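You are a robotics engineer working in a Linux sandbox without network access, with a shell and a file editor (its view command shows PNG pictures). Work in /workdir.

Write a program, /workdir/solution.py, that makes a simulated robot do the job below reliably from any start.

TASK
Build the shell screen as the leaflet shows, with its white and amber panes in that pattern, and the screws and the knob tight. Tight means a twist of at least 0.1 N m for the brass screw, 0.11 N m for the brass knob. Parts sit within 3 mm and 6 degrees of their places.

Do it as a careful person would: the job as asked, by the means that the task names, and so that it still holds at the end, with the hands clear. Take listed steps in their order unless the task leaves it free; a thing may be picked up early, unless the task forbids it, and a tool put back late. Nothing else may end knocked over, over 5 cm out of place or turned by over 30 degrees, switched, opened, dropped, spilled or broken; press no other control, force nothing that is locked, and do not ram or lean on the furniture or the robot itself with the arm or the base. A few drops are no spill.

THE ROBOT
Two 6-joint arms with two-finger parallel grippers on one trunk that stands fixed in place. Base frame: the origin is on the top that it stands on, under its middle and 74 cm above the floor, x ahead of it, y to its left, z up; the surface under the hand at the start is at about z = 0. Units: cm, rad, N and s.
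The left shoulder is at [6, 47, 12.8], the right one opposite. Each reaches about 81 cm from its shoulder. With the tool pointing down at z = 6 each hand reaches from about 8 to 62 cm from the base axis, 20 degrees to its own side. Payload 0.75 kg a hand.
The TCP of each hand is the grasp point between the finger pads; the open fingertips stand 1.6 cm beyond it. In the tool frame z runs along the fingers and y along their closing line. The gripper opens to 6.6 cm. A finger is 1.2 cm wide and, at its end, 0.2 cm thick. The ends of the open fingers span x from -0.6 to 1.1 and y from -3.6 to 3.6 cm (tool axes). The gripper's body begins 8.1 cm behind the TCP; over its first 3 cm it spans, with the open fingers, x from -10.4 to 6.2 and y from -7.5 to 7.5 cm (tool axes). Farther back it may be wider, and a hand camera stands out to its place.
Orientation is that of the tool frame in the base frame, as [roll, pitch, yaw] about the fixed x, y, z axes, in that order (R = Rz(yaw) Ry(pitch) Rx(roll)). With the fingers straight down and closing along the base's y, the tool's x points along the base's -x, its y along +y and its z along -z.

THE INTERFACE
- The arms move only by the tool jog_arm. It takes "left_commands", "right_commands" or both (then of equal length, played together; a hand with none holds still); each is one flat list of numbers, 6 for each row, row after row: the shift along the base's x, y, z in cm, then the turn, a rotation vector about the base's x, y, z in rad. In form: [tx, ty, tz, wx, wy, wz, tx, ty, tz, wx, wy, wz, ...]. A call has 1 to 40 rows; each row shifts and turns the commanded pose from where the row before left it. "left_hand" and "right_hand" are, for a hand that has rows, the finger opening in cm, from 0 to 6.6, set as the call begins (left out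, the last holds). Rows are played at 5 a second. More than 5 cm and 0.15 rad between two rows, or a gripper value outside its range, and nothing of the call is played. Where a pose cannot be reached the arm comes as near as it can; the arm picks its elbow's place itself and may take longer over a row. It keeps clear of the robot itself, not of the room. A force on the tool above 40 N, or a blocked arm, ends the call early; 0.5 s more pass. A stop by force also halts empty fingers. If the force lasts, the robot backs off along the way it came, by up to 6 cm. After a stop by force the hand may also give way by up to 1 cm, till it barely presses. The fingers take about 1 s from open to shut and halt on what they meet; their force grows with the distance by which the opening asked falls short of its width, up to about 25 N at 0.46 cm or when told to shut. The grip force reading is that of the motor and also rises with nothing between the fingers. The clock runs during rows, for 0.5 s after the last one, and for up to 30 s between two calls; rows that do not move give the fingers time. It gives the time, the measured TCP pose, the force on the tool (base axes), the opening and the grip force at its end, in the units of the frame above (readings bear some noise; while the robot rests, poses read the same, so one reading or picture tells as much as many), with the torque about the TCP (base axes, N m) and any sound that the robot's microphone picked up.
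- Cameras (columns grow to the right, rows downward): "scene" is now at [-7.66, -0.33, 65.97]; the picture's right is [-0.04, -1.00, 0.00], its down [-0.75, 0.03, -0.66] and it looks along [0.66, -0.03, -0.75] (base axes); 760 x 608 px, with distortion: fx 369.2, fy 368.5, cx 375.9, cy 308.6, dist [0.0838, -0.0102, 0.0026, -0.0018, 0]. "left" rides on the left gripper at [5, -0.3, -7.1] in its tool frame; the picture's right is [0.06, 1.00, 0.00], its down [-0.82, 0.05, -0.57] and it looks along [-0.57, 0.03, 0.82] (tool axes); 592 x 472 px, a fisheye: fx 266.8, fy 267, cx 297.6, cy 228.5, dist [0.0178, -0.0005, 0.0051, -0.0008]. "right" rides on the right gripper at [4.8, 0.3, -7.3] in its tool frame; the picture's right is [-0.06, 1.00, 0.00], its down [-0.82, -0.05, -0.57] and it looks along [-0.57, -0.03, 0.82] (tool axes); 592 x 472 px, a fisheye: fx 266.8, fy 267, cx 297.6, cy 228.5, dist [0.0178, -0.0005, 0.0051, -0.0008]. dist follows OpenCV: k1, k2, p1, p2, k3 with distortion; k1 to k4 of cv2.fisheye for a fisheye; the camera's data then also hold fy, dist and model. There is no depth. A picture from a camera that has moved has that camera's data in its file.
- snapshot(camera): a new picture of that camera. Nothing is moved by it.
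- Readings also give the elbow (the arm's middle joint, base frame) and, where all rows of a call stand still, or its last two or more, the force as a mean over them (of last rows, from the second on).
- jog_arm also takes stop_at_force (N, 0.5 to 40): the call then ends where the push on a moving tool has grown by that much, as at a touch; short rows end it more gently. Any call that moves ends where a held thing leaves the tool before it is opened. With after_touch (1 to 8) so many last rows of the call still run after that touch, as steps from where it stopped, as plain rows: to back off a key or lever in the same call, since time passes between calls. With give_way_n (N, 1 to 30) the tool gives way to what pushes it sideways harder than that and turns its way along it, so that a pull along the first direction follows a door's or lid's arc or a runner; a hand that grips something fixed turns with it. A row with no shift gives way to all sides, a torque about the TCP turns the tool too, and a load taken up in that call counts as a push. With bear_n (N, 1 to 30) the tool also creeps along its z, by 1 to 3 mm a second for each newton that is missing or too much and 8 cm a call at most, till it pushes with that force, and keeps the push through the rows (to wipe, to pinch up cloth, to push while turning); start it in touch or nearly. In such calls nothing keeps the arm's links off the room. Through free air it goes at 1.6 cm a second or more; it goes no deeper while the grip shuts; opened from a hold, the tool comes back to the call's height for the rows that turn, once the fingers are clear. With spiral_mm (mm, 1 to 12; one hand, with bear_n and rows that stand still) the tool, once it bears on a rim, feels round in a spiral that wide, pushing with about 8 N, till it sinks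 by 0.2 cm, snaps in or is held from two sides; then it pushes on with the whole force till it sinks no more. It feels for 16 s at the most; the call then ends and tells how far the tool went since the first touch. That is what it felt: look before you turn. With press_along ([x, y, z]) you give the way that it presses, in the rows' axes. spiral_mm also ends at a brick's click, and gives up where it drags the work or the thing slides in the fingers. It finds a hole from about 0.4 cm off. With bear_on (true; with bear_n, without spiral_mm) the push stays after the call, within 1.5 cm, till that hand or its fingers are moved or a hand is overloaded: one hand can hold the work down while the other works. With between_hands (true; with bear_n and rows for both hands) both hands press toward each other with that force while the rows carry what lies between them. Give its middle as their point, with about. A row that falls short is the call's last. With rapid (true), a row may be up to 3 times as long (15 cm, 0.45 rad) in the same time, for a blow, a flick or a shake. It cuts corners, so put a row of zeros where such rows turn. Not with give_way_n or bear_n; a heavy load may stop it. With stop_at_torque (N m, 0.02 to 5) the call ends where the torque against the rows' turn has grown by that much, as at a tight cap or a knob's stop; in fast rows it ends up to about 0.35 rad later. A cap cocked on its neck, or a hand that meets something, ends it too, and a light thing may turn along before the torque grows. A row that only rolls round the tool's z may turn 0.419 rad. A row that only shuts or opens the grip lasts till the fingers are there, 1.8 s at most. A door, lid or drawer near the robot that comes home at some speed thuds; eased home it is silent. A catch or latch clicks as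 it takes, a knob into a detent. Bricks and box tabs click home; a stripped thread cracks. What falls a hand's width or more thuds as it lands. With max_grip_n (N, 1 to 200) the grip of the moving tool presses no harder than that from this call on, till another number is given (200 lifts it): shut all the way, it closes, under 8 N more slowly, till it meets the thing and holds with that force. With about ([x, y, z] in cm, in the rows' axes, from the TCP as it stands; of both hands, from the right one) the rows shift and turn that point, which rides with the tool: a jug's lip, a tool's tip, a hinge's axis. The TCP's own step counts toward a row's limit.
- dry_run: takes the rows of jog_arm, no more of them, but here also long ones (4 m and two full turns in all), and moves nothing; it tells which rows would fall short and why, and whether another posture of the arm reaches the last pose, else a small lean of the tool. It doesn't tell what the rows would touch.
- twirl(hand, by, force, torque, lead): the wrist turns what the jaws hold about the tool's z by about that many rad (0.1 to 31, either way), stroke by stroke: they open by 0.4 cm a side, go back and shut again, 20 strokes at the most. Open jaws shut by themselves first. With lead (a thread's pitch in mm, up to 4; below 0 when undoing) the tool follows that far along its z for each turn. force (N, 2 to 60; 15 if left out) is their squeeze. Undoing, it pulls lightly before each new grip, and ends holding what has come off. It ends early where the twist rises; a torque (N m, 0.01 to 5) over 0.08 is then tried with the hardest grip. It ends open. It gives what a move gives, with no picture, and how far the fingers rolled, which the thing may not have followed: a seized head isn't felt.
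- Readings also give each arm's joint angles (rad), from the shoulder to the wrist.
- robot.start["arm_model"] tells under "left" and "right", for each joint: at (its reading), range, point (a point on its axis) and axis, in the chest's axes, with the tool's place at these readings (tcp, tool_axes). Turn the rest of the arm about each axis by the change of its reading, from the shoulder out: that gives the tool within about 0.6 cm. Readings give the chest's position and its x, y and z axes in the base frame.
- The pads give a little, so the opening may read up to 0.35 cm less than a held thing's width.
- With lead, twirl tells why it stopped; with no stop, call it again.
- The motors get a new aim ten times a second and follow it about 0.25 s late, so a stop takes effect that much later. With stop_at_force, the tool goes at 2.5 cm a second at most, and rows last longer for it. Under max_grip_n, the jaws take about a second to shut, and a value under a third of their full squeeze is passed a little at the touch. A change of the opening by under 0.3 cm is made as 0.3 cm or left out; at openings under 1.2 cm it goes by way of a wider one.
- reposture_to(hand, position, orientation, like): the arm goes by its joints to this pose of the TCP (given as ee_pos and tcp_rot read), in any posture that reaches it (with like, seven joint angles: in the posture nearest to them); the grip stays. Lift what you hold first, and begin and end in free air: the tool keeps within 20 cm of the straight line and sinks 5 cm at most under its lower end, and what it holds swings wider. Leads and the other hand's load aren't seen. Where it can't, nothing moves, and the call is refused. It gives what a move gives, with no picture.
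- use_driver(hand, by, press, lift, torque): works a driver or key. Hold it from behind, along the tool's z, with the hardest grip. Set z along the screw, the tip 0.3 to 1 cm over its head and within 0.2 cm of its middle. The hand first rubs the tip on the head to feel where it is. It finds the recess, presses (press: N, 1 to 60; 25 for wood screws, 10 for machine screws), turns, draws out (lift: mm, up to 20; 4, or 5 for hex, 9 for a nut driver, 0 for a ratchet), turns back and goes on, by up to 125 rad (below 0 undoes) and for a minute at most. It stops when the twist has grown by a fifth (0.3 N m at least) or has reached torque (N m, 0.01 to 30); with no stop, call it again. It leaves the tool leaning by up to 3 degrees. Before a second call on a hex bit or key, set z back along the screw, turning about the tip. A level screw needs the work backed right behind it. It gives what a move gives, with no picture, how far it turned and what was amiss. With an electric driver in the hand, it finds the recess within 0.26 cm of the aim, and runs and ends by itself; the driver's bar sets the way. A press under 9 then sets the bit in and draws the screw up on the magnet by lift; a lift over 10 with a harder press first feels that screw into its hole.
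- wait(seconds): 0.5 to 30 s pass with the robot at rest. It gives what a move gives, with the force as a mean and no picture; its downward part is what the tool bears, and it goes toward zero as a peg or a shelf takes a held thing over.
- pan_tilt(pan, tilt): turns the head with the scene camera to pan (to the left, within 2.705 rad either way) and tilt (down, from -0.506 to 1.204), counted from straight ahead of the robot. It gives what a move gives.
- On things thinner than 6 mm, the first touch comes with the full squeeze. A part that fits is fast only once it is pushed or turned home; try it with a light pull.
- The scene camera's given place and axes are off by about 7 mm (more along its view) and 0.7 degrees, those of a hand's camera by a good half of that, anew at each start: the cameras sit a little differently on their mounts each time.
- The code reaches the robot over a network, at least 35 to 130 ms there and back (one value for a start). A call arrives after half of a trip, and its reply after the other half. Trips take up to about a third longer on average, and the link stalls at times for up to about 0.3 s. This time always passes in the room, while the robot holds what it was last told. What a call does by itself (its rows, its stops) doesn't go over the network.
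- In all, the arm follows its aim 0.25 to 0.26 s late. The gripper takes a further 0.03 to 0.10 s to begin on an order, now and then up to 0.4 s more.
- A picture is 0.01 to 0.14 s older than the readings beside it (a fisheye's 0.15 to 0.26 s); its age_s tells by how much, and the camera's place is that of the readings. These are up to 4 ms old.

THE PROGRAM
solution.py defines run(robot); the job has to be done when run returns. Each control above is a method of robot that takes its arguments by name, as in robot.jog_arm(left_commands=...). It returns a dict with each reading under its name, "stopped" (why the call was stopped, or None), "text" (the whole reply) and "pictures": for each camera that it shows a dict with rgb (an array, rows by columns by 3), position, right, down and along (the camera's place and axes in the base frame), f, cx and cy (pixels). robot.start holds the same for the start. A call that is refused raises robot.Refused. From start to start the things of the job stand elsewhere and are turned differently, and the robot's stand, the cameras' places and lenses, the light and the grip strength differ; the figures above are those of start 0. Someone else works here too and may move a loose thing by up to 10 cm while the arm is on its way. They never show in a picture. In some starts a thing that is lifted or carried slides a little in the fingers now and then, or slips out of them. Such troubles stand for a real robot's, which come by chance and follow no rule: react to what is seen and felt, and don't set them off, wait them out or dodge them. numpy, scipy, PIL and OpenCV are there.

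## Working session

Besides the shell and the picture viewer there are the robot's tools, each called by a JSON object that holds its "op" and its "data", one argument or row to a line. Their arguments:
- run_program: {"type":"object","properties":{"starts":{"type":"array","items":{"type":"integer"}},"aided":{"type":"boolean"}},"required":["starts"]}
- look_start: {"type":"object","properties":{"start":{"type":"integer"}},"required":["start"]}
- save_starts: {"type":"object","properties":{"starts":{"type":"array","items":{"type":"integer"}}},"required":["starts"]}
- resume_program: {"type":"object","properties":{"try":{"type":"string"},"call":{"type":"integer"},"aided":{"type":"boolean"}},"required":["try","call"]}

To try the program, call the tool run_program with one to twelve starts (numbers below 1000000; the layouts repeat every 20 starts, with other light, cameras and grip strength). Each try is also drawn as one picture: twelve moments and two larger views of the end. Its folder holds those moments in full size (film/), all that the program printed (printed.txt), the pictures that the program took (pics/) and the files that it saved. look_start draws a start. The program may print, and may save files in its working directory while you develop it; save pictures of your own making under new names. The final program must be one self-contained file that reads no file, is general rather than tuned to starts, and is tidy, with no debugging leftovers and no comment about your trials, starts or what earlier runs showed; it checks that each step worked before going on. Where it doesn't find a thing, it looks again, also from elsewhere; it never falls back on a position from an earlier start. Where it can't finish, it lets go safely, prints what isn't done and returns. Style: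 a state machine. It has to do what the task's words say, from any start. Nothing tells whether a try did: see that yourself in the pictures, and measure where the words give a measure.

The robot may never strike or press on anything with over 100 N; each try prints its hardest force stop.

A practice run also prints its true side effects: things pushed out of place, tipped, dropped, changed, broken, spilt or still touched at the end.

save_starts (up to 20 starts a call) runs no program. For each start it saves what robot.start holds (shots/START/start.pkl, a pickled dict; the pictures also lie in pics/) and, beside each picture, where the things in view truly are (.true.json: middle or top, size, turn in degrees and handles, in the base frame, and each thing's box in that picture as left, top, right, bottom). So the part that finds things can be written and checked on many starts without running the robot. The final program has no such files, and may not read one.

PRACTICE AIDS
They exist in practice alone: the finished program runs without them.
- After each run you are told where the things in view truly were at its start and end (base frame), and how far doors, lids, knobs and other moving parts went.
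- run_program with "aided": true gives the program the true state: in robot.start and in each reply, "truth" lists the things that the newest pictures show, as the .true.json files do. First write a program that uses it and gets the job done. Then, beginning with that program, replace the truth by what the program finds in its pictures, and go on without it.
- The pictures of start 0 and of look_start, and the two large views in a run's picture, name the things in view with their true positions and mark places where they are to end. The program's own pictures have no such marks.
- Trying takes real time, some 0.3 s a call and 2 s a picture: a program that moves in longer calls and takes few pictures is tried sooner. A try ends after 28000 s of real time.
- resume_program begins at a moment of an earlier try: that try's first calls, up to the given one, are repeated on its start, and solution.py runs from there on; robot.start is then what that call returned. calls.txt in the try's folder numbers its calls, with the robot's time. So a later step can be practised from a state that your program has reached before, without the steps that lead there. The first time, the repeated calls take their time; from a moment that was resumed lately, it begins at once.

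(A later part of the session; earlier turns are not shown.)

```bash
cd /workdir; sed -n 1,520p src/d_job.py
```

```text
# ---------------------------------------------------------------------------------------------
# The parts and the leaflet's steps
# ---------------------------------------------------------------------------------------------

# What a search looks for, its model (none for the part itself), the places on it for parts,
# and the turns to try where its footprint does not tell them apart.
Stand = namedtuple("Stand", "footprint shape places turns", defaults=[None, [pose()], [pose()]])
# grip: the hand's pose at the part's place. thickness: the part's size between the fingers.
# symmetry: how many turns about the vertical leave it the same. entry: the height of its foot where it
# first meets the screen. twist: N m at which turning ends. lying: the pose of its model at its place.
Kind = namedtuple("Kind", "name side pieces stand grip thickness symmetry entry twist lying toppled",
                  defaults=[None, np.eye(4), False])
Step = namedtuple("Step", "kind seat deed", defaults=["fit the"])

RAIL_FOOT = 16.15
RAIL_TOP = RAIL_FOOT + RAIL_HEIGHT
PAD_MIDDLE = 0.35
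HANDLE_MIDDLE = 6.9
ROUND = 360
FINGER_END = pose(PAD_MIDDLE, 0, FINGERTIP)


def turns(count):
    return [pose(yaw=2 * np.pi * k / count) for k in range(count)]


def pine_stand(length, width, height, *layout):
    """Only the top of a stand offers edges, as its sides may lie in deep shade."""
    top = slab(length / 2, width / 2, height - 0.01, height, PINE)
    sides = slab(length / 2, width / 2, 0, height - 0.01, SHADE)
    return Stand(Footprint(length, width, height, PINE), Shape([top], [sides]), *layout)


ON_RACK = pine_stand(23.2, 7.85, 1.53, [pose(x, 0, 0, np.pi / 2) for x in range(-10, 11, 4)])
ON_HOLDER = pine_stand(3.62, 4.02, 1.93, [pose(z=0.08)], turns(16)[:8])
ON_BLOCK = pine_stand(6.62, 2.84, 0.88, [pose(-1.745), pose(1.745)])

GROOVED_POST = Kind("post", "left", POST, ON_HOLDER, hand(PAD_MIDDLE, 0, 14.7), 1.6, 2, BASE_TOP)
WHITE_PANE = Kind("white pane", "left", pane(WHITE), ON_RACK, hand(PAD_MIDDLE, 0, 5.7), 0.25, 2, POST_TOP)
AMBER_PANE = WHITE_PANE._replace(name="amber pane", pieces=pane(AMBER))
CROSS_BAR = Kind("cross bar", "right", BAR, Stand(Footprint(5.4, 1.4, 1.55, WOOD)),
                 hand(PAD_MIDDLE, 0, 1.95), 1.15, 2, POST_TOP)
TOP_RAIL = Kind("top rail", "right", RAIL, Stand(Footprint(24.1, 2.5, 1.7, WOOD)),
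                hand(PAD_MIDDLE, 0, 1.95), 2.5, 2, POST_TOP)
BRASS_SCREW = Kind("screw", "right", SCREW, ON_BLOCK, hand(0.1, 0, 3.0), 1.08, ROUND, RAIL_TOP, 0.05)
BRASS_KNOB = Kind("knob", "right", KNOB, Stand(Footprint(2.4, 2.4, 2.0, BRASS)),
                  hand(0.1, 0, 2.1), 2.56, ROUND, RAIL_FOOT + STUD_TOP, 0.14)
SCREWDRIVER = Kind("screwdriver", "right", DRIVER, Stand(Footprint(5.4, 3.2, 3.0, HANDLE), turns=turns(2)),
                   hand(0.1, 0, 1.88, np.pi), 3.3, 1, RAIL_TOP + SCREW_HEAD, 0.16,
                   twist([HANDLE_MIDDLE, 0, 1.0, 0, 0.09 - np.pi / 2, 0]))

HOVER = 0.6
TOP_TO_X = twist([0, 0, 0, 0, np.pi / 2, 0])
TOP_TO_Y = twist([0, 0, 0, -np.pi / 2, 0, 0])
QUARTER_TURN = pose(yaw=np.pi / 2)


def toppled(kind, size, lying, thickness, symmetry, looks=1, x=0.0, **hand_turn):
    """A part on its side. The fingers end just over the floor at x; looks counts the ways it may point."""
    stand = Stand(Footprint(*size, kind.pieces[0][1]), turns=turns(looks))
    grip = hand(x, 0, HOVER, **hand_turn) @ inverse(FINGER_END)
    return kind._replace(stand=stand, grip=grip, thickness=thickness, symmetry=symmetry, lying=lying, toppled=True)


def standing(kind, size, looks=1):
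    """A part that is upright, but not in its stand."""
    return kind._replace(stand=Stand(Footprint(*size, kind.pieces[0][1]), turns=turns(4)[:looks]))


# The ways in which each part may lie after a fall, each of them also raised or tilted.
LIES = {lies[0].name: lies for lies in [
    [*(toppled(GROOVED_POST, (15.7, 1.5, 1.5), pose(-7.85, 0, height) @ TOP_TO_X @ turn, thickness, 1, 2)
       for height, turn, thickness in ((0.8, QUARTER_TURN, 1.48), (0.74, pose(), 1.6))),
     standing(GROOVED_POST, (1.5, 1.6, 15.7), 2)],
    *([toppled(kind, (6, 6, 0.25), pose(-3, 0, 0.125) @ TOP_TO_X @ QUARTER_TURN, 6, 4), standing(kind, (6, 0.25, 6))]
      for kind in (WHITE_PANE, AMBER_PANE)),
    [CROSS_BAR, toppled(CROSS_BAR, (5.4, 1.55, 1.15), pose(0, -0.775, 0.575) @ TOP_TO_Y, 5.96, 2, yaw=np.pi / 2)],
    [TOP_RAIL, toppled(TOP_RAIL, (24.1, 1.7, 2.5), pose(0, -0.84, 1.256) @ TOP_TO_Y, RAIL_HEIGHT, 1, 2, x=-6)],
    [toppled(BRASS_SCREW, (2, 0.9, 0.9), twist([-1, 0, 0.3, 0, -0.15, 0]) @ TOP_TO_X @ QUARTER_TURN, 0.6, 1, 2,
             x=-0.6, tilt=0.3), standing(BRASS_SCREW, (1.1, 1.1, 2.1))],
    [BRASS_KNOB, toppled(BRASS_KNOB, (2.6, 2.6, 2.6), pose(-1.2, 0, 1.31) @ TOP_TO_X @ QUARTER_TURN, 2.56, 1, 8,
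                         x=-0.5)],
    [SCREWDRIVER]]}
# Only the right hand reaches the screwdriver's place, so the left one takes it by the shaft and hands it over.
DRIVER_BY_SHAFT = SCREWDRIVER._replace(grip=hand(4.1, 0, 1 + FINGERTIP, np.pi), thickness=0.56, toppled=True)


def across_bays(kinds, height):
    return [Step(kind, pose(x, 0, height)) for kind, x in zip(kinds, (-BAY, 0, BAY))]


LEAFLET = [Step(GROOVED_POST, pose(x, 0, BASE_TOP - TENON)) for x in (-BAY / 2, BAY / 2)]
LEAFLET += across_bays([WHITE_PANE, AMBER_PANE, WHITE_PANE], 2.93)
LEAFLET += across_bays([CROSS_BAR] * 3, 8.98)
LEAFLET += across_bays([AMBER_PANE, WHITE_PANE, AMBER_PANE], 10.55)
LEAFLET += [Step(TOP_RAIL, pose(z=RAIL_FOOT))]
LEAFLET += [Step(BRASS_SCREW, pose(x, 0, RAIL_TOP - SHANK)) for x in (-SCREW_HOLE, SCREW_HOLE)]
LEAFLET += [Step(SCREWDRIVER, pose(x, 0, SCREWDRIVER.entry, np.pi), "tighten a screw with the")
            for x in (-SCREW_HOLE, SCREW_HOLE)]
LEAFLET += [Step(SCREWDRIVER, None, "put back the"), Step(BRASS_KNOB, pose(z=RAIL_TOP))]


# ---------------------------------------------------------------------------------------------
# The job
# ---------------------------------------------------------------------------------------------

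State = Enum("State", "CALIBRATE PARK FIND SEARCH DRAG GRASP HAND_OVER STAND_UP CARRY INSERT FASTEN TIGHTEN "
                      "STOW CHECK RECOVER GIVE_UP FINISH DONE")

PATIENCE = 8
CLEAR_HEIGHT = 23.0
LOWEST_IN_BAY = 13.2
PIVOT = np.array([0, 0, 0.2])
LIGHT_GRIP = 12
PIVOT_LEAN = 0.32
PRESS = 0.5
STEEPEST_TILT = 1.42
SEEN = 0.43
SURE_STAND = 0.68
IN_STAND = spread(0.2, 0.2, 0.04, 0.01, 0.01, 0.05)
VIEW_MISMATCH = spread(0.03, 0.03, 0.08, 0.002, 0.002, 0.004)
AIM_SHIFTS = [(0, 0)] * 2 + [0.1 * direction(k * 2.4) for k in range(6)]
MEETING = (20, 0, 28)
WHOLE_TABLE = (-2, 48, -56, 56)
BARE_TABLE = {"left": pose(11, 26, 0, -np.pi / 2), "right": pose(11, -26, 0, np.pi / 2)}

# Leans of the hand about its fingertips, sideways and forwards.
LEANS = list(itertools.product((0, -0.15, 0.15, -0.3, 0.3), (0, -0.15, 0.15, -0.3, 0.3, 0.45, 0.6)))

# Where the frame may stand for the left arm, the best first: its near post's x and y, and its yaw.
BERTHS = [(12.8, 0, 0.28), (12.8, 0, 0.24), (12.8, 0, 0.2), (12.8, 2, 0.08), (12.8, 3.3, 0)]


def tow_path(frame, post, goal):
    """Poses of the frame as its end post (at x = post) is drawn to a point and the other end trails.

    A long tow keeps some pull on the frame, which takes the trailing end away from the trays.
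    """
    path, point, yaw = [frame], carry(frame, (post, 0, 0))[:2], heading(frame)
    outward = np.pi * (post < 0)
    while (distance := np.linalg.norm(goal - point)) > 0.05:
        off_axis = wrap(np.arctan2(*(goal - point)[::-1]) - yaw - outward)
        if distance > 13:
            off_axis = np.clip(off_axis, -1.3, 1.3)
        point = point + min(0.8, distance) * direction(yaw + outward + off_axis)
        yaw += min(0.8, distance) * np.sin(off_axis) / (2 * END_POST)
        path.append(pose(*point, 0, yaw) @ pose(-post))
    return path


def face_match(view, lie, place):
    """How well a lying part's upper face looks as it should, from 0 to 1.

    A flat white pane is brighter than the table. A post shows a dark line where a groove faces up.
    The rail's stud shows from near.
    """
    if lie.name == TOP_RAIL.name and view.fisheye:
        stud = list(itertools.product(np.linspace(-1, 1, 11), (-0.3, 0, 0.3), (RAIL_HEIGHT + 0.5, STUD_TOP - 0.2)))
        return likeness(sample(view.rgb, view.project(carry(place @ lie.lying, stud))), BRASS).max()
    if lie.name == WHITE_PANE.name and lie.toppled and tilt_of(place) < 0.3:
        face = carry(place, list(itertools.product((-2, 0, 2), (-2, 0, 2), [0.25])))
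        return above(np.median(sample(view.rgb[..., 1], view.project(face))), 165, 8)
    if lie.name == GROOVED_POST.name:
        post, heights = place @ lie.lying, np.arange(0.2, POST_LENGTH, 0.4)
        up = post[2, :3].round()
        across = np.linspace(-0.5, 0.5, 11)[:, None, None] * np.cross(up, (0, 0, 1))
        red = sample(view.rgb[..., 0], view.project(carry(post, 0.7 * up + across + np.outer(heights, (0, 0, 1)))))
        grooved = (up[0] != 0) & (heights > TENON) & (heights < POST_LENGTH - 0.8)
        return np.mean((red.min(0) < 0.7 * red.max(0)) == grooved)
    return 1


def lie_doubt(lie, shift, rise, slack):
    """The doubt about a part's place as it lies. Slack is how far its ends may be off by a turn."""
    half = np.array(lie.stand.footprint[:3]) / 2
    angles = np.minimum(slack / np.sqrt(half @ half - half ** 2), [0.08, 0.08, 0.3])
    to_middle = adjoint(pose(z=half[2]))
    return to_middle @ spread(shift, shift, rise, *angles) @ to_middle.T


def grips(arm, kind):
    """Whether shut fingers stand as far apart as they would on a part. The pads give a little."""
    return max(0.05, 0.85 * kind.thickness - 0.35) < arm.width < kind.thickness + 0.25


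def slant_of(held):
    """The angle by which a held screwdriver's tip stands off the hand's axis."""
    x, y, z = held[:3, 3] - PIVOT
    return np.arctan2(np.hypot(x, y), z)


def swing_of(held):
    """The part of that angle that comes of pivoting between the pads."""
    x, _, z = held[:3, 3] - PIVOT
    return np.arctan2(x, z)


def swung(held, swing):
    """A held screwdriver's pose once it has pivoted to this angle and leans towards neither pad."""
    x, y, z = held[:3, 3] - PIVOT
    turn = Rotation.from_euler("yxy", [-swing_of(held), np.arctan2(y, np.hypot(x, z)), swing])
    return twist([*PIVOT, *turn.as_rotvec()]) @ pose(*-PIVOT) @ held


class Job:
    """The state machine. Each state's method does its work and gives the next state.

    A setback leads by RECOVER and PARK to the stage that the present step has reached.
    The attribute kind is the step's part as it was found: how it lies and which arm has it.
    """

    def __init__(self, robot):
        self.robot = robot
        self.arms = {side: Arm(robot, side) for side in ("left", "right")}
        self.world = Calibration(robot, self.arms)
        self.screen = Shape(FRAME)
        self.berths = {}
        self.done = 0
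        self.kind = self.step.kind
        self.stage = State.CALIBRATE
        self.setbacks = 0
        self.place = None
        self.lean = np.eye(4)
        self.stands = []
        self.earlier = None
        self.held = None
        self.driver_home = None

    def run(self, state=State.CALIBRATE):
        while state is not State.DONE:
            try:
                state = getattr(self, state.name.lower())()
            except (Trouble, self.robot.Refused) as trouble:
                print(f"{state.name}: {trouble}")
                self.setbacks += 1
                if self.setbacks <= PATIENCE:
                    state = State.RECOVER
                else:
                    state = State.GIVE_UP if self.setbacks <= 2 * PATIENCE else State.DONE
        if self.done < len(LEAFLET):
            print("Not done:", ", ".join(f"{step.deed} {step.kind.name}" for step in LEAFLET[self.done:]))

    @property
    def step(self):
        return LEAFLET[min(self.done, len(LEAFLET) - 1)]

    @property
    def arm(self):
        return self.arms[self.kind.side]

    @property
    def helper(self):
        return next(arm for arm in self.arms.values() if arm is not self.arm)

    @property
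    def seat(self):
        return self.world.frame @ self.step.seat

    def reach_stage(self, stage):
        self.stage = stage
        return stage

    def count_step(self):
        """The present step is done: the model of the screen grows by its part."""
        self.done += 1
        self.kind, self.setbacks = self.step.kind, 0
        built = [piece for step in LEAFLET[:self.done] if step.kind is not SCREWDRIVER
                 for piece in moved(step.kind.pieces, step.seat)]
        self.screen = Shape(FRAME + [piece for piece in built if piece[1] == WOOD],
                            [piece for piece in built if piece[1] != WOOD])
        self.stage = State.FIND

    # ----- Ways through the room

    def travel(self, arm, goal, height=CLEAR_HEIGHT, **options):
        """Up, across and down."""
        ends = [raised(end, max(0, height - end[2, 3])) for end in (arm.tool, goal)]
        arm.move(*map(arm.leaning, ends), goal, **options)

    def withdraw(self, arm):
        """Parks an arm, with what it holds, out of the other's way and out of the head's view."""
        rest, height = hand(22, 31 * arm.sign, 26, -0.6 * arm.sign), CLEAR_HEIGHT
        if arm is self.arm and self.held is not None:
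            height = max(self.kind.entry + 1.6 + self.held[2, 3], 20)
            rest = hand(15, 20 * arm.sign, height)
        if np.linalg.norm(gap(rest, arm.tool)[:3]) > 2:
            self.travel(arm, rest, height)

    def withdraw_both(self):
        for arm in (self.arm, self.helper):
            self.withdraw(arm)

    def surveys(self, arm, places):
        """Views of the table, each with the arm that took it: from the head, then from a hand."""
        yield self.world.overview(), None
        for x, y in places:
            self.travel(arm, hand(x, y * arm.sign, 26, 0, 0.1), width=WIDE_OPEN)
            yield arm.look(), arm

    # ----- The frame

    def find_frame(self):
        last = self.world.frame
        for view, arm in self.surveys(self.helper, [(16, 8), (24, 14)]):
            for guess in [last, *scan(view, Footprint(24.5, 9.2, 2.9, WOOD), 0, (8, 52, -24, 24), 2)]:
                turned = np.cos(heading(guess) - heading(last)) < 0
                self.world.set_frame(guess @ HALF_TURN if turned else guess, 0.5, 0.04)
                if self.world.sight_frame(view, self.screen, arm):
                    return
        self.world.set_frame(last, 0.5, 0.04)
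        raise Trouble("the frame is not to be seen")

    def sight_frame(self, arm):
        """Fits the frame in a new view from a hand: near where it was, or else farther off."""
        view = arm.look()
        if not self.world.sight_frame(view, self.screen, arm):
            self.world.loosen_frame(0.4, 0.04)
            if not self.world.sight_frame(view, self.screen, arm):
                raise Trouble("the frame is not where it was")
        return view

    def choose_berths(self, view):
        """For each arm, the best berth whose outer edge is bare table."""
        for corners, _ in FRAME:
            view.hide(carry(self.world.frame, corners))
        for arm in self.arms.values():
            berths = [pose(x, y * arm.sign, 0, yaw * arm.sign) @ pose(END_POST) for x, y, yaw in BERTHS]
            edge = np.linspace((-4, 5.6 * arm.sign, 0), (12.8, 5.6 * arm.sign, 0), 30)
            pixels = view.project(np.array([carry(berth, edge) for berth in berths]))
            blocked = (view.shows(pixels) * (sample(likeness(view.rgb, TABLE), pixels) < 0.5)).sum(1)
            self.berths[arm.side] = berths[np.argmin(np.maximum(blocked, 1))]

    def calibrate(self):
        """Finds each camera's place on its hand, then the joints' offsets from views of the frame."""
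        self.world = Calibration(self.robot, self.arms)
        for arm in self.arms.values():
            self.travel(arm, hand(4, 22 * arm.sign, 6, 0, -0.4))
            covariance = spread(0.35, 0.35, 0.35, 0.008, 0.008, 0.008)
            for width in (WIDE_OPEN, 2):
                arm.grip(width)
                covariance = arm.fit_fingers(covariance)
            self.world.set_mount(arm, covariance)
            self.withdraw(arm)
        self.find_frame()
        for arm in self.arms.values():
            frame = self.world.frame
            for turn, distance, tilt, height in ((0.5, 18, 0.45, 22), (0, 12, 0.1, 23), (-0.5, 18, 0.3, 27)):
                yaw = arm.bearing(frame) + turn * arm.sign
                arm.move(hand(*(frame[:2, 3] - distance * direction(yaw)), height, yaw, tilt), width=WIDE_OPEN)
                self.sight_frame(arm)
            self.withdraw(arm)
        view = self.earlier = self.world.overview()
        if not self.world.sight_frame(view, self.screen):
            raise Trouble("the frame has moved")
        self.choose_berths(view)
        ends = carry(self.world.frame, [(-END_POST, 0, 0), (END_POST, 0, 0)])[:, :2]
        if np.linalg.norm(ends - BERTHS[0][:2], axis=1).argmin():
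            self.world.turn_frame_round()
        self.stage = State.FIND
        return State.PARK

    def tow_reach(self, way, arm, grip, over):
        """As much of the frame's way as an arm can go with a grip and a pose over it (in the frame's axes)."""
        poses = (grip, raised(grip, 1.5), over)
        return list(itertools.takewhile(lambda frame: all(arm.chain.reaches(frame @ each) for each in poses), way))

    def tow(self, post, goal):
        """Draws the end post at x = post towards a point, with the arm and the grip that get farthest."""
        railed = any(step.kind is TOP_RAIL for step in LEAFLET[:self.done])
        height, thickness = (RAIL_TOP + 0.1, TOP_RAIL.thickness) if railed else (POST_TOP - 2.3, 1.6)
        arms = [self.helper, self.arm] if self.held is None else [self.helper]
        plans = [(arm, hand(post, 0, height, 0, tilt), hand(post - 15 * tilt, 0, height + 5.5, 0, 1.6 * tilt))
                 for tilt in (0, 0.15, 0.3) for arm in arms]
        way = tow_path(self.world.frame, post, goal)
        arm, grip, over = max(plans, key=lambda plan: len(self.tow_reach(way, *plan)))
        self.withdraw(self.helper if arm is self.arm else self.arm)
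        self.travel(arm, self.world.frame @ over, height + 5.5, width=5)
        self.sight_frame(arm)
        way = [frame @ grip for frame in self.tow_reach(tow_path(self.world.frame, post, goal), arm, grip, over)]
        if not way:
            raise Trouble("the frame is out of reach")
        arm.move(raised(way[0], 1.5), way[0])
        arm.settle(way[0], sideways=0.15)
        arm.grip(0)
        if abs(arm.width - thickness) > 0.4:
            raise Trouble("the fingers missed the frame")
        arm.follow(way, touching=True)
        arm.move(pose(*0.7 * gap(way[-1], arm.tool)[:2]) @ way[-1], step=0.5, touching=True)
        self.world.set_frame(arm.tool @ inverse(grip), 0.6, 0.06)
        arm.grip(5)
        arm.move(self.world.frame @ over)
        self.sight_frame(arm)
        self.withdraw(arm)

    def berth(self, side):
        """Brings the frame close, with its far end on a side."""
        for tolerance in np.linspace(0.8, 2, 7) + (self.kind.twist is not None):
            ends = [carry(frame, [(-END_POST, 0, 0), (END_POST, 0, 0)])[:, :2]
                    for frame in (self.world.frame, self.berths[side])]
            (near, far), (near_goal, far_goal) = ends
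            far_goal = near + 2 * END_POST * (far_goal - near) / np.linalg.norm(far_goal - near)
            if np.linalg.norm(near - near_goal) > tolerance + 0.2:
                self.tow(-END_POST, near_goal)
            elif np.linalg.norm(far - far_goal) > tolerance:
                self.tow(END_POST, far_goal)
            else:
                return
        raise Trouble("the frame would not go where the arms reach it")

    def park(self):
        self.berth(self.helper.side if self.kind.toppled else self.arm.side)
        return self.stage

    # ----- Finding a part

    def facing(self, place):
        """A part's place, turned as far as its shape allows towards a straight wrist."""
        off = wrap(heading(place @ self.kind.grip @ DOWNWARD) - self.arm.bearing(place))
        least = wrap(self.kind.symmetry * off) / self.kind.symmetry
        return place @ pose(yaw=np.clip(least, -ROLL_RANGE, ROLL_RANGE) - off)

    def over_place(self, height=0.0):
        """The hand's pose for the grasp of the part, or that much short of it."""
        return self.arm.leaning(self.facing(self.place) @ self.kind.grip @ self.lean @ pose(z=-height))

    def opening(self, room):
        """The opening of the fingers that leaves this much room about the part."""
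        return min(self.kind.thickness + room, WIDE_OPEN)

    def resting_doubt(self, shift, rise):
        """The doubt about the stand's place, or about the part's if it has none."""
        return spread(shift, shift, rise, 0.007, 0.007, min(0.15, 2 * shift / self.kind.stand.footprint.length))

    def hide_frame(self, view):
        for corners, _ in (slab(12.5, 5, 0, BASE_TOP), slab(12.1, 1.3, 0, 21)):
            view.hide(carry(self.world.frame, corners))

    def candidates(self, view):
        """Where a view shows parts of the wanted kind, each with its stand, in the order to take them."""
        stand, shape = self.kind.stand, Shape(moved(self.kind.pieces, self.kind.lying))
        self.hide_frame(view)
        area = (6, 56, *sorted((2 * self.arm.sign, 56 * self.arm.sign)))
        found = []
        for rough in scan(view, stand.footprint, TRAY_FLOOR, area, 5):
            stands, doubt = [], self.resting_doubt(0.5, 0.1)
            if stand.shape:
                rough, _, score = best_fit(view, stand.shape, rough @ stand.turns, doubt)
                if score < SURE_STAND:
                    continue
                stands, doubt = [(stand.shape, rough)], IN_STAND
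            fits = [best_fit(view, shape, rough @ place @ stand.turns, doubt, stands) for place in stand.places]
            found += [(each, stands) for each in fits if each.score > 0.4 or self.kind is BRASS_SCREW]
        found.sort(key=lambda each: -each[0].score)
        if self.kind is GROOVED_POST:
            found.sort(key=lambda each: (each[0].score < 0.6, round(each[0].pose[0, 3] / 5)))
        return [(each.pose, stands) for each, stands in found[:4]]

    def sight_place(self, shift, rise):
        """Fits the stand and then the part from the hand over them. Tells whether the part is there."""
        view, doubt, stand = self.arm.look(), self.resting_doubt(shift, rise), self.kind.stand
        if stand.shape:
            found = best_fit(view, stand.shape, self.stands[0][1] @ stand.turns, doubt)
            if found.score < SURE_STAND:
                return False
            self.place = min(found.pose @ stand.places, key=lambda each: np.linalg.norm(gap(each, self.place)[:3]))
            self.stands, doubt = [(stand.shape, found.pose)], IN_STAND
        shape = Shape(moved(self.kind.pieces, self.kind.lying))
        found = best_fit(view, shape, self.place @ stand.turns, doubt, self.stands)
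        self.place = levelled(found.pose) if self.kind is self.step.kind else found.pose
        return found.score > self.least_score()

    def least_score(self):
        """How well a resting part has to fit its model. The screwdriver's handle is not quite round."""
        return 0.45 if self.step.kind is SCREWDRIVER else 0.58

    def find(self):
        """Looks for the part among its fellows. One without a stand may have fallen there in any way."""
        if self.setbacks and not self.kind.stand.shape:
            return State.SEARCH
        if not self.setbacks:
            self.earlier = self.world.overview()
        self.lean = np.eye(4)
        for view, _ in self.surveys(self.arm, [(20, 30), (28, 38), (26, 20)]):
            for self.place, self.stands in self.candidates(view):
                self.travel(self.arm, self.over_place(6), width=self.opening(3))
                if self.sight_place(0.4, 0.15):
                    return State.GRASP
        return State.SEARCH

    # ----- A part that has fallen or been moved

    def best_lie(self, view, place, shift, rise):
        """The best fit about a place among the ways in which the part may lie, and that way."""
        fits = []
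        for lie in LIES[self.kind.name]:
            for guess in place @ lie.stand.turns:
                found = fit(view, Shape(moved(lie.pieces, lie.lying)), guess, lie_doubt(lie, shift, rise, 0.3),
                            [(self.screen, self.world.frame)])
                match = face_match(view, lie, found.pose)
                fits.append((found.score * match, found._replace(score=found.score * (match > 0.5)), lie))
        return max(fits, key=lambda each: each[0])[1:]

    def locate(self, lie, spot, clue, views):
        """How well the part fits near a spot in one way of lying, that way, and its place. Round parts lie level."""
        pieces, screen = moved(lie.pieces, lie.lying), (self.screen, self.world.frame)
        length, width, height, material = lie.stand.footprint
        bounds = slab(length / 2 + 0.3, width / 2 + 0.3, 0, height + 0.1)[0]
        corners = np.concatenate([each for each, _ in pieces]).clip(bounds[0], bounds[-1])
        clues = [clue, *((view, likeness(view.rgb, material)) for view in views)]
        place, score = rummage(clues, corners, spot, 0.1 if lie.twist else 0.45, screen)
        doubt = lie_doubt(lie, 0.25, 0.25, 0.3)
        for view in views:
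            found = fit(view, Shape(pieces), place, doubt, [screen])
            place, doubt, score = found.pose, found.covariance + 4 * VIEW_MISMATCH, score + found.score / len(views)
        return score, lie, place

    def has_room(self, tool, half):
        """Whether the hand, opened by half to each side, reaches a pose and stays clear of the screen."""
        x, y, z = carry(inverse(tool) @ self.world.frame, self.screen.points).T
        body = (z < -7.5) & (x > -11) & (x < 6.8) & (np.abs(y) < half + 4.8)
```

```bash
cd /workdir; sed -n 520,1052p src/d_job.py
```

```text
        body = (z < -7.5) & (x > -11) & (x < 6.8) & (np.abs(y) < half + 4.8)
        fingers = (np.abs(x) < 1.7 - 0.3 * z) & (np.abs(y) < half + 1.2 - 0.45 * z) & (z < FINGERTIP) & (z > -8)
        return not (body | fingers).any() and self.arm.chain.reaches(tool) and self.arm.can_go(tool)

    def plan_grasp(self, lie, place):
        """Chooses the straightest grasp with room for the part in a lie at a place. Tells whether there is one.

        Leaning fingers touch a thin part with their low corners only, so these go to its middle.
        """
        if lie is SCREWDRIVER and self.kind.side == "left":
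            lie = DRIVER_BY_SHAFT
        if lie.twist or (not lie.toppled and tilt_of(place) < 0.12):
            place = levelled(place)
        self.kind = lie._replace(side=self.kind.side, stand=Stand(lie.stand.footprint), symmetry=1)
        self.place, self.stands = place, []
        half, height, plans = self.opening(2) / 2, lie.stand.footprint.height, []
        for turned, (sideways, forwards) in itertools.product(place @ turns(min(lie.symmetry, 8)), LEANS):
            contact = FINGER_END @ pose(0.45 * np.sign(forwards) * (height < 0.5))
            lean = FINGER_END @ twist([0, 0, -abs(sideways) * half, sideways, -forwards, 0]) @ inverse(contact)
            tool = self.facing(turned) @ lie.grip @ lean
            roll = abs(wrap(heading(tool @ DOWNWARD) - self.arm.bearing(place)))
            allowed = abs(sideways) * half < 0.36 * height if lie.toppled else sideways == forwards == 0
            if allowed and abs(tool[2, 1]) < 0.4 and tilt_of(tool) < 1:
                cost = np.hypot(sideways, forwards) + 0.7 * tilt_of(tool) + abs(tool[2, 1]) + 0.05 * roll
                plans.append((cost, tool, turned, lean))
        for _, tool, turned, lean in sorted(plans, key=lambda plan: plan[0]):
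            if self.has_room(tool, half):
                self.place, self.lean = turned, lean
                return True
        return False

    def look_round(self, spot):
        """Three views of a spot from high up, by the hand on that side of the frame."""
        self.kind = self.kind._replace(side="left" if carry(inverse(self.world.frame), spot)[1] > 0 else "right")
        arm, middle = self.arm, pose(max(spot[0], 14), spot[1])
        self.withdraw(self.helper)
        for x, y in ((2, -7), (-7, 0), (2, 7)):
            goals = [middle @ pose(yaw=arm.bearing(middle)) @ hand(x - back, y, CLEAR_HEIGHT) for back in range(15)]
            self.travel(arm, next(filter(arm.chain.reaches, goals), arm.tool), width=WIDE_OPEN)
            yield arm.look()

    def approach(self, ways, on_frame):
        """Goes over the part if one of some ways (lie, place) leaves room. The frame makes way unless it lies on it."""
        room = any(self.plan_grasp(*way) for way in ways)
        if not on_frame and not (room and np.allclose(self.lean, np.eye(4))):
            self.berth(self.helper.side)
            room = any(self.plan_grasp(*way) for way in ways)
        if room:
            self.travel(self.arm, self.over_place(6), width=self.opening(3))
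        return room

    def close_in(self, spot, clue):
        """Looks at a spot from high up and from near. Gives the state that deals with the part, if it is there."""
        views = list(self.look_round(spot))
        fits = sorted((self.locate(lie, spot, clue, views) for lie in LIES[self.kind.name]), key=lambda each: -each[0])
        best, lie, place = fits[0]
        if best < 0.8:
            return None
        edges = np.abs(carry(inverse(self.world.frame) @ place @ lie.lying, Shape(lie.pieces).points))
        on_frame = ((edges[:, :2] < (12.5, 5)).all(1) & (edges[:, 2] > 1.8)).any()
        ways = [(way, each @ turn) for score, way, each in fits if score > best - 0.12 for turn in way.stand.turns]
        if self.approach(ways, on_frame):
            found, way = self.best_lie(self.arm.look(), self.place, 0.3, 0.4)
            if found.score < self.least_score() and not on_frame:
                return None
            if found.score > self.least_score() and self.approach([(way, found.pose)], on_frame):
                return State.GRASP
        self.kind, self.place = lie._replace(side=self.kind.side), place
        return State.DRAG if (edges[:, :2] < (16, 8)).all(1).any() else None

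    def suspects(self):
        """Spots where the part may be, each with its clue: the view and the map of hints that point there.

        First come those where the head's view has changed since the part was fetched, and its last place.
        """
        footprint = LIES[self.kind.name][0].stand.footprint
        size = max(footprint[:3])
        self.withdraw_both()
        view = self.world.overview()
        for arm in self.arms.values():
            view.hide(carry(arm.tool, box(-12, 7, -9, 9, -40, 3)[0]))
        hints = novelty(self.earlier, view) * (0.25 + 0.75 * likeness(view.rgb, footprint.material))
        x, y, plan = top_view(view, hints, WHOLE_TABLE, 1)
        plan = cv2.GaussianBlur(plan, (0, 0), 0.2 * size / CELL)
        spots = [np.array([x[peak], y[peak], 1]) for peak in peaks(x, y, plan, 0.03, size / 2 + 2, 3)]
        for spot in spots + ([] if self.place is None else [self.place[:3, 3]]):
            yield spot, (view, cv2.dilate(hints, np.ones((3, 3))))
        for arm in self.arms.values():
            self.withdraw_both()
            for view, _ in self.surveys(arm, [(12, 20), (28, 20), (22, 36)]):
                self.hide_frame(view)
                fits = [self.best_lie(view, place, 0.5, 0.3)[0]
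                        for place in scan(view, footprint, TRAY_FLOOR / 2, WHOLE_TABLE, 6)]
                for found in sorted(fits, key=lambda each: -each.score)[:3]:
                    if found.score > 0.4:
                        yield found.pose[:3, 3], (view, likeness(view.rgb, footprint.material))

    def search(self):
        """Looks all over the table for the part."""
        self.stage = State.SEARCH
        for spot, clue in self.suspects():
            if state := self.close_in(spot, clue):
                return state
        self.stage = State.FIND
        raise Trouble(f"no {self.kind.name} is to be found")

    def drag(self):
        """Wipes the part off the frame with shut fingers, which slant as long as they are near the screen."""
        arm, frame = self.arm, self.world.frame
        edges = carry(inverse(frame) @ self.place @ self.kind.lying, Shape(self.kind.pieces).points) * [1, arm.sign, 1]
        x, start, z = edges[edges[:, 1] >= min(1.2, np.median(edges[:, 1]))].mean(0)
        z = max(z + min(self.kind.stand.footprint[:3]) / 2, BASE_TOP) + 1.5
        way = [frame @ twist([x, y * arm.sign, z, min(0, 0.1 * y - 0.65) * arm.sign, 0, 0]) @ DOWNWARD
               @ inverse(FINGER_END)
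               for y in max(start - 0.5, 1.3) + np.linspace(0, np.clip(6 - edges[:, 1].min(), 3, 8), 20)]
        self.travel(arm, raised(pose(*3 * arm.sign * frame[:3, 1]) @ way[0], 3), width=0)
        arm.move(way[0], step=1)
        arm.bear_down(4, way)
        arm.move(raised(arm.tool, 4), step=1)
        raise Trouble(f"the {self.kind.name} lay where the hand has no room")

    # ----- Taking a part

    def slip_doubt(self):
        """How the held part may have shifted in the fingers, as a covariance in its own axes."""
        to_part = adjoint(inverse(self.held) @ pose(z=1))
        lengthwise = 0.03 if self.step.kind is BRASS_SCREW and not self.kind.toppled else 0.1
        angles = (0.02, 0.03, 0.03) if self.step.kind is SCREWDRIVER else (0.015, 0.03, 0.01)
        return to_part @ spread(0.12, 0.03, lengthwise, *angles) @ to_part.T

    def trace_held(self, views, guesses, doubt):
        """Fits the held part in views, each of which refines the last. Gives its pose and the scores."""
        scores = []
        for view in views:
            found = best_fit(view, Shape(self.kind.pieces), guesses, doubt, [(self.screen, self.world.frame)])
            scores.append(found.score)
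            if found.score > SEEN:
                guesses = [found.pose]
                doubt = self.slip_doubt() if self.step.kind is SCREWDRIVER else found.covariance + VIEW_MISMATCH
        return guesses[0], scores

    def find_held(self, *views):
        """Finds the part in the fingers. Unless all views agree, it may have slid down or turned.

        The screwdriver's handle is not quite round, so its shaft in the first view has the last word.
        A screw that is held by its shank is hidden by the fingers.
        """
        if self.step.kind is BRASS_SCREW and self.kind.toppled:
            return
        tool, doubt, driver = self.arm.tool, self.slip_doubt(), self.step.kind is SCREWDRIVER
        place, scores = self.trace_held(views, [tool @ self.held], doubt)
        if min(scores) < 0.55:
            swings = [swung(self.held, swing) for swing in np.arange(-0.2, 1.9, 0.2) if driver]
            rival, rival_scores = self.trace_held(views[::-1], tool @ [self.held, *swings], 12 * doubt)
            if sum(rival_scores) > sum(scores) + 0.25 * (len(views) - 1) or max(scores) < SEEN:
                place, scores = rival, rival_scores
        if max(scores) < SEEN:
            raise Trouble(f"the {self.kind.name} is not as it was in the fingers")
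        if driver:
            found = fit(views[0], Shape(SHAFT, DRIVER), place, doubt / 2, [(self.screen, self.world.frame)])
            place = found.pose if found.score > 0.5 else place
        self.held = inverse(tool) @ place

    def grasp(self):
        """Takes the part from above. For a toppled one the fingertips go down to the floor.

        Every other attempt opens the fingers less, as a neighbour may lie close.
        """
        arm, kind = self.arm, self.kind
        arm.move(self.over_place(3), width=self.opening(2 - self.setbacks % 2))
        if not self.sight_place(0.2, 0.08):
            raise Trouble(f"the {kind.name} is gone")
        goal = self.over_place()
        arm.move(goal @ pose(z=-0.8), step=1)
        arm.move(goal, step=0.6)
        arm.settle(goal, sideways=0.1, upward=0.15)
        if kind.toppled:
            arm.bear_down(2, [goal] * 8, width=0, max_grip_n=LIGHT_GRIP if kind.thickness > 5 else FULL_GRIP)
        miss = untwist(inverse(self.facing(self.place) @ kind.grip @ FINGER_END) @ arm.tool @ FINGER_END)
        if not kind.toppled:
            arm.grip(0)
        if not grips(arm, kind):
            raise Trouble(f"the fingers missed the {kind.name}")
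        tool = kind.grip @ FINGER_END @ twist(miss * [1, 0, 1, 0, 1, 0]) @ inverse(FINGER_END)
        self.held = inverse(tool) @ kind.lying
        self.stage = State.CARRY
        if self.step.kind is SCREWDRIVER:
            self.stage = State.STOW if self.step.seat is None else State.STAND_UP
            self.driver_home = self.place if self.driver_home is None else self.driver_home
        if kind.toppled:
            self.stage = State.HAND_OVER
        arm.move(raised(arm.tool, 4), step=1)
        self.find_held(arm.look())
        return self.stage if kind is self.step.kind else State.PARK

    def put_down(self):
        """Sets the held part down at its place and lets go of it."""
        goal = self.facing(self.place) @ self.kind.grip
        lowest = carry(goal @ self.held, Shape(self.kind.pieces).points)[:, 2].min()
        goal = raised(goal, max(0, self.place[2, 3] + 0.2 - lowest))
        self.travel(self.arm, raised(goal, 3), self.kind.entry + 2.4 + self.held[2, 3])
        self.arm.move(goal, step=0.6, touching=True)
        self.let_go(State.SEARCH)

    def leave_room_for(self, grip):
        """Puts the held part down again unless the other hand can come in at about a right angle."""
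        if abs((self.held @ grip)[2, 2]) > 0.42:
            self.put_down()
            raise Trouble(f"the {self.kind.name} hung askew in the fingers")

    def hand_over(self):
        """The other hand takes a toppled part by its top. The two hands meet in a V, high over the frame."""
        giver, taker, kind = self.arm, self.helper, self.step.kind
        grip = hand(0, 0, HANDLE_MIDDLE + 0.3) if kind is SCREWDRIVER else kind.grip
        self.place = BARE_TABLE[giver.side]
        self.leave_room_for(grip)
        giving, taking = inverse(self.held), grip
        up, across = -giving[:3, 2] - taking[:3, 2], taking[:3, 2] - giving[:3, 2]
        turn = Rotation.align_vectors([(0, 0, 1), (0, giver.sign, 0)], [up, across])[0]
        meeting = twist([*MEETING, *turn.as_rotvec()]) @ pose(*-giving[:3, 3])
        grip = max(turns(2) @ grip, key=lambda each: -(meeting @ each)[:2, 0] @ (1, giver.sign))
        self.withdraw(taker)
        self.travel(giver, meeting @ giving, MEETING[2])
        self.find_held(giver.look())
        self.leave_room_for(grip)
        part = giver.tool @ self.held
        taker.move(part @ grip @ pose(z=-8), part @ grip @ pose(z=-3), width=min(kind.thickness + 2, WIDE_OPEN))
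        view = taker.look()
        giver.hide_fingers(view)
        to_part = adjoint(pose(*grip[:3, 3]))
        found = fit(view, Shape(kind.pieces), part, to_part @ spread(0.35, 0.35, 0.25, 0.02, 0.02, 0.02) @ to_part.T)
        part = found.pose if found.score > 0.5 else part
        taker.move(part @ grip @ pose(z=-0.8), step=1)
        taker.move(part @ grip, step=0.6)
        taker.settle(part @ grip, sideways=0.1, upward=0.15)
        miss = untwist(inverse(part @ grip) @ taker.tool)
        taker.grip(0)
        taken = grips(taker, kind)
        leaving = giver if taken else taker
        if taken:
            self.kind = kind._replace(side=taker.side)
            self.stage = State.STOW if self.step.seat is None else State.CARRY
            self.held = inverse(grip @ twist(miss * [1, 0, 1, 0, 1, 0]))
            self.place, self.lean = BARE_TABLE[taker.side], np.eye(4)
        leaving.grip(min(leaving.width + 2, WIDE_OPEN))
        leaving.move(leaving.tool @ pose(z=-5), step=1)
        self.withdraw(leaving)
        if not taken:
            raise Trouble(f"the {taker.side} hand missed the {kind.name}")
        taker.move(pose(y=14 * taker.sign) @ taker.tool)
        self.withdraw(taker)
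        self.find_held(taker.look())
        return State.PARK

    # ----- Fitting a part

    def over_seat(self, height, shift=(0, 0)):
        """The hand's pose that has the part's foot at a height over its seat. Round parts go straight down."""
        place, foot = self.seat @ pose(*shift, height - self.step.seat[2, 3]), self.held[:3, 3]
        return self.arm.leaning(place @ (DOWNWARD @ pose(*-foot) if self.kind.twist else inverse(self.held)), foot)

    def foot(self):
        """The height of the held part's foot."""
        return (self.arm.tool @ self.held)[2, 3] - self.world.frame[2, 3]

    def watch(self, height, aside=0):
        """Puts the idle hand where it sees the screen from the side, about the seat and this height."""
        sign, along = self.helper.sign, np.clip(self.step.seat[0, 3], -BAY, BAY) + aside
        height = max(13, height + (10 if self.kind.twist else 6))
        goal = self.world.frame @ hand(along, 16 * sign, height, -sign * np.pi / 2, 0.65)
        if np.linalg.norm(gap(goal, self.helper.tool)[:3]) > 1:
            self.helper.move(goal, width=WIDE_OPEN)

    def sight_both(self):
        """Finds the screen and the held part in the views of both hands."""
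        self.world.loosen_frame(0.05, 0.004)
        views = {arm: arm.look() for arm in (self.arm, self.helper)}
        seen = False
        for arm, view in views.items():
            view.camera = arm.tool @ arm.mount
            self.arm.hide_fingers(view)
            part = (Shape(self.kind.pieces), self.arm.tool @ self.held)
            seen |= self.world.sight_frame(view, self.screen, arm, [part])
        if not seen:
            raise Trouble("the frame is not where it was")
        views[self.arm].camera = self.arm.tool @ self.arm.mount
        self.find_held(*views.values())

    def carry(self):
        arm, kind = self.arm, self.kind
        self.watch(kind.entry)
        hover = self.over_seat(kind.entry + 1.6)
        if self.step.kind is GROOVED_POST:
            self.travel(arm, self.over_seat(kind.entry + 1.6, (0, 8 * arm.sign)), hover[2, 3])
            arm.move(hover)
        else:
            self.travel(arm, hover, hover[2, 3] + 0.8)
        self.sight_both()
        return State.TIGHTEN if self.step.kind is SCREWDRIVER else State.INSERT

    def aim(self, shift):
        """Lines the held part up just over its seat."""
        arm, entry = self.arm, self.kind.entry
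        hover = self.over_seat(entry + 0.5, shift)
        if np.linalg.norm(gap(hover, arm.tool)[3:]) > 0.012 or self.foot() > entry + 1:
            arm.move(hover, step=0.6)
        for last in (False, True):
            foot = self.held[:3, 3]
            arm.line_up(foot, carry(self.over_seat(entry, shift), foot), 0.5)
            if not last:
                self.sight_both()

    def let_go(self, stage):
        """Opens the fingers. Without the part in them, the step goes on from this stage."""
        self.held, self.stage = None, stage
        self.arm.grip(self.opening(1.5))

    def insert(self):
        arm, kind, seat = self.arm, self.kind, self.step.seat[2, 3]
        for shift in AIM_SHIFTS:
            self.aim(shift)
            arm.dip(self.foot() - kind.entry + 0.7)
            self.sight_both()
            if self.foot() < kind.entry - 0.3:
                lowest = seat + 0.1 if kind.twist else max(seat - 0.6, LOWEST_IN_BAY - self.held[2, 3])
                arm.move(self.over_seat(lowest), step=0.4 if kind.twist else 0.8, touching=True)
                if self.foot() < max(seat + 0.95, lowest + 0.6):
                    break
            arm.dip(self.foot() - kind.entry - 0.5)
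        else:
            raise Trouble(f"the {kind.name} would not go in")
        if kind.twist:
            return self.reach_stage(State.FASTEN)
        self.let_go(State.CHECK)
        arm.move(raised(arm.tool, max(3, 21 - arm.tool[2, 3])), step=1.5)
        return State.CHECK

    def fasten(self):
        """Runs a screw or the knob down with the fingers, stroke by stroke, until the twist rises.

        The hand bears down on the knob, so that the frame does not turn along.
        """
        arm, kind = self.arm, self.step.kind
        self.withdraw(self.helper)
        if self.held is not None:
            arm.roll(ROLL_RANGE, 0.2)
            self.let_go(State.FASTEN)
        else:
            self.travel(arm, arm.leaning(self.seat @ kind.grip @ pose(z=-2)), width=kind.thickness + 1.5)
        for stroke in range(12):
            arm.roll(-ROLL_RANGE, 0.4)
            self.world.loosen_frame(0.1, 0.008)
            self.sight_frame(arm)
            seat = pose(*self.seat[:3, 3], heading(arm.tool @ DOWNWARD))
            grip = arm.leaning(raised(seat @ kind.grip, 0.2 + max(0, 0.35 - 0.09 * stroke)), (0, 0, FINGERTIP))
            arm.settle(grip, (0, 0, FINGERTIP), upward=0.1)
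            arm.grip(0)
            if not grips(arm, kind):
                raise Trouble(f"the fingers missed the {kind.name}")
            if kind is BRASS_KNOB:
                arm.dip(0.6)
            tight = all(arm.roll(ROLL_RANGE, pace, stop_at_torque=kind.twist) for pace in (0.2, 0.1))
            self.let_go(State.CHECK if tight else State.FASTEN)
            if kind is BRASS_KNOB:
                arm.dip(-0.4)
            if tight:
                break
        else:
            if kind is BRASS_KNOB:
                raise Trouble("the knob does not get tight")
        arm.move(arm.leaning(raised(arm.tool, 3)), step=1.5)
        return State.CHECK

    def inspect(self, aside):
        """Fits the part in its seat: a round one from above, others from the side."""
        kind, eye = self.kind, self.arm if self.kind.twist else self.helper
        if kind.twist:
            self.travel(eye, eye.leaning(self.seat @ pose(yaw=aside) @ kind.grip @ pose(z=-3.5)))
        else:
            self.withdraw(self.arm)
            self.watch(max(corners[:, 2].max() for corners, _ in moved(kind.pieces, self.step.seat)), 4 * aside)
        self.world.loosen_frame(0.1, 0.008)
        view = self.sight_frame(eye)
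        return fit(view, Shape(kind.pieces), self.seat, spread(0.1, 0.05, 0.4, 0.01, 0.02, 0.01),
                   [(self.screen, self.world.frame)])

    def check(self):
        """Makes sure, from up to three sides, that the part is in its seat and all the way down."""
        kind, seen = self.kind, False
        for found in map(self.inspect, (0, 1, -1)):
            if found.score > (0.38 if kind.twist else 0.53):
                seen = True
                if gap(found.pose, self.seat)[2] < 0.3:
                    break
        else:
            self.stage = (State.FASTEN if kind.twist else State.CHECK) if seen else State.SEARCH
            raise Trouble(f"the {kind.name} is not {'quite home' if seen else 'in its seat'}")
        self.withdraw_both()
        self.count_step()
        return State.PARK if self.done < len(LEAFLET) else State.FINISH

    # ----- The screwdriver

    def on_tip(self, spot, yaw, tilt, swing):
        """The hand's pose that has the screwdriver's tip on a spot, at this angle to the fingers."""
        turned = hand(yaw=yaw, tilt=tilt)
        return pose(*(spot - (turned @ swung(self.held, swing))[:3, 3])) @ turned

    def stand_up(self):
        """Sets the screwdriver on its tip and swings the hand up in stages, so that it pivots in a light grip.

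        It leans the way it is to pivot, so that the push on its tip helps. Meanwhile the hand goes sideways
        until it is over the tip, and a little more, as the push bends the arm the other way.
        """
        arm, spot = self.arm, np.r_[self.driver_home[:2, 3] + (0, 7), TRAY_FLOOR]
        yaw = arm.bearing(self.driver_home) + 1.65
        self.travel(arm, hand(*spot[:2], 14, yaw), 14)
        self.find_held(arm.look())
        for _ in range(8):
            swing = swing_of(self.held)
            if (abs(swing) < 0.035 and slant_of(self.held) < 0.06) or swing > STEEPEST_TILT + 0.12:
                break
            stages = [(min(each + np.clip(4 * swing, -PIVOT_LEAN, PIVOT_LEAN), STEEPEST_TILT), each)
                      for each in np.linspace(swing, max(swing - 0.45, 0.2 * swing), 9)]
            arm.move(*(self.on_tip(spot + [0, 0, height], yaw, *stages[0]) for height in (2, 1)))
            arm.grip(0, LIGHT_GRIP)
            way = [self.on_tip(spot - [0, 0, PRESS], yaw, *stage) @ pose(y=sideways)
                   for stage, sideways in zip(stages, np.linspace(0, self.held[1, 3] + PRESS / 2, 9))]
            arm.follow([*(raised(way[0], height) for height in (1, 0.6, 0.3, 0, 0)), *way], touching=True)
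            arm.grip(0)
            arm.move(raised(arm.tool, 2), step=1)
            self.held = swung(self.held, stages[-1][1])
            self.find_held(arm.look())
        if slant_of(self.held) > 0.08:
            self.lay_driver_down()
            raise Trouble("the screwdriver has to be taken anew")
        return self.reach_stage(State.CARRY)

    def drive(self):
        """Presses the screwdriver down and turns it. Tells whether the screw stopped it."""
        self.arm.dip(self.foot() - self.kind.entry + 1)
        return self.arm.roll(ROLL_RANGE, 0.12, self.held[:3, 3], stop_at_torque=self.kind.twist)

    def tighten(self):
        for shift in AIM_SHIFTS:
            self.aim(shift)
            if abs(swing_of(self.held)) > 0.09 or slant_of(self.held) > 0.125:
                self.stage = State.STAND_UP
                raise Trouble("the screwdriver has tilted in the fingers")
            tight = self.drive() and self.drive()
            self.arm.dip(-1)
            self.world.loosen_frame(0.25, 0.025)
            if tight:
                break
        else:
            raise Trouble("the screw does not get tight")
        self.count_step()
        return self.reach_stage(State.STOW if self.step.seat is None else State.CARRY)

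    def lay_driver_down(self):
        """Sets the screwdriver's tip where it lay and lowers the handle, which pivots in a light grip."""
        arm, home = self.arm, self.facing(self.driver_home)
        spot, yaw = np.r_[carry(home, (HANDLE_MIDDLE, 0, 0))[:2], TRAY_FLOOR], heading(home) + np.pi
        way = [self.on_tip(spot - [0, 0, 0.1], yaw, min(0, swing / 2 - PIVOT_LEAN), swing)
               for swing in np.linspace(min(swing_of(self.held), STEEPEST_TILT), STEEPEST_TILT, 26)]
        way = [raised(each, max(0, TRAY_FLOOR + FINGERTIP + 0.35 - each[2, 3])) for each in way]
        self.travel(arm, raised(way[0], 3), RAIL_TOP + 9.5)
        arm.move(raised(way[0], 0.9), step=1)
        arm.grip(0, LIGHT_GRIP)
        arm.move(way[0], step=0.4, touching=True)
        arm.follow(way, touching=True)
        self.let_go(State.FIND)
        arm.move(raised(arm.tool, 6), step=1)

    def stow(self):
        self.lay_driver_down()
        self.place, self.stands = self.driver_home, []
        seen, off = self.sight_place(0.8, 0.2), gap(self.place, self.driver_home)
        if self.setbacks == 0 and not (seen and np.hypot(*off[:2]) < 3.5 and abs(off[5]) < 0.4):
            raise Trouble("the screwdriver is not in its place")
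        self.withdraw_both()
        self.count_step()
        return State.PARK

    # ----- Setbacks and the end

    def lose_part(self):
        """The fingers are empty. A part that slipped out right over its seat may have gone in."""
        foot, kind = self.arm.tool @ self.held, self.step.kind
        over_seat = kind is not SCREWDRIVER and np.hypot(*gap(foot, self.seat)[:2]) < 1
        self.held, self.kind, self.stage = None, kind, State.CHECK if over_seat else State.SEARCH

    def free_hands(self):
        """Withdraws both hands. Only a part that is carried and still there stays in the fingers."""
        if self.held is not None:
            self.arm.grip(0)
            if not grips(self.arm, self.kind):
                self.lose_part()
            elif self.stage is State.FASTEN:
                self.held = None
        for arm in self.arms.values():
            if arm is not self.arm or self.held is None:
                arm.grip(min(arm.width + 1.5, WIDE_OPEN))
        for arm in (self.helper, self.arm):
            arm.guess_aim()
            arm.bend_elbow()
            self.withdraw(arm)

    def recover(self):
        self.free_hands()
        if self.stage is State.CALIBRATE:
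            return State.CALIBRATE
        if self.stage in (State.FIND, State.SEARCH):
            self.kind = self.step.kind
        self.find_frame()
        return State.SEARCH if self.stage is State.SEARCH else State.PARK

    def give_up(self):
        """Puts a held part back where it came from."""
        self.free_hands()
        if self.held is not None and self.step.kind is SCREWDRIVER and not self.kind.toppled:
            self.lay_driver_down()
        elif self.held is not None:
            self.put_down()
        return State.FINISH

    def finish(self):
        self.withdraw_both()
        return State.DONE


def run(robot):
    Job(robot).run()
```

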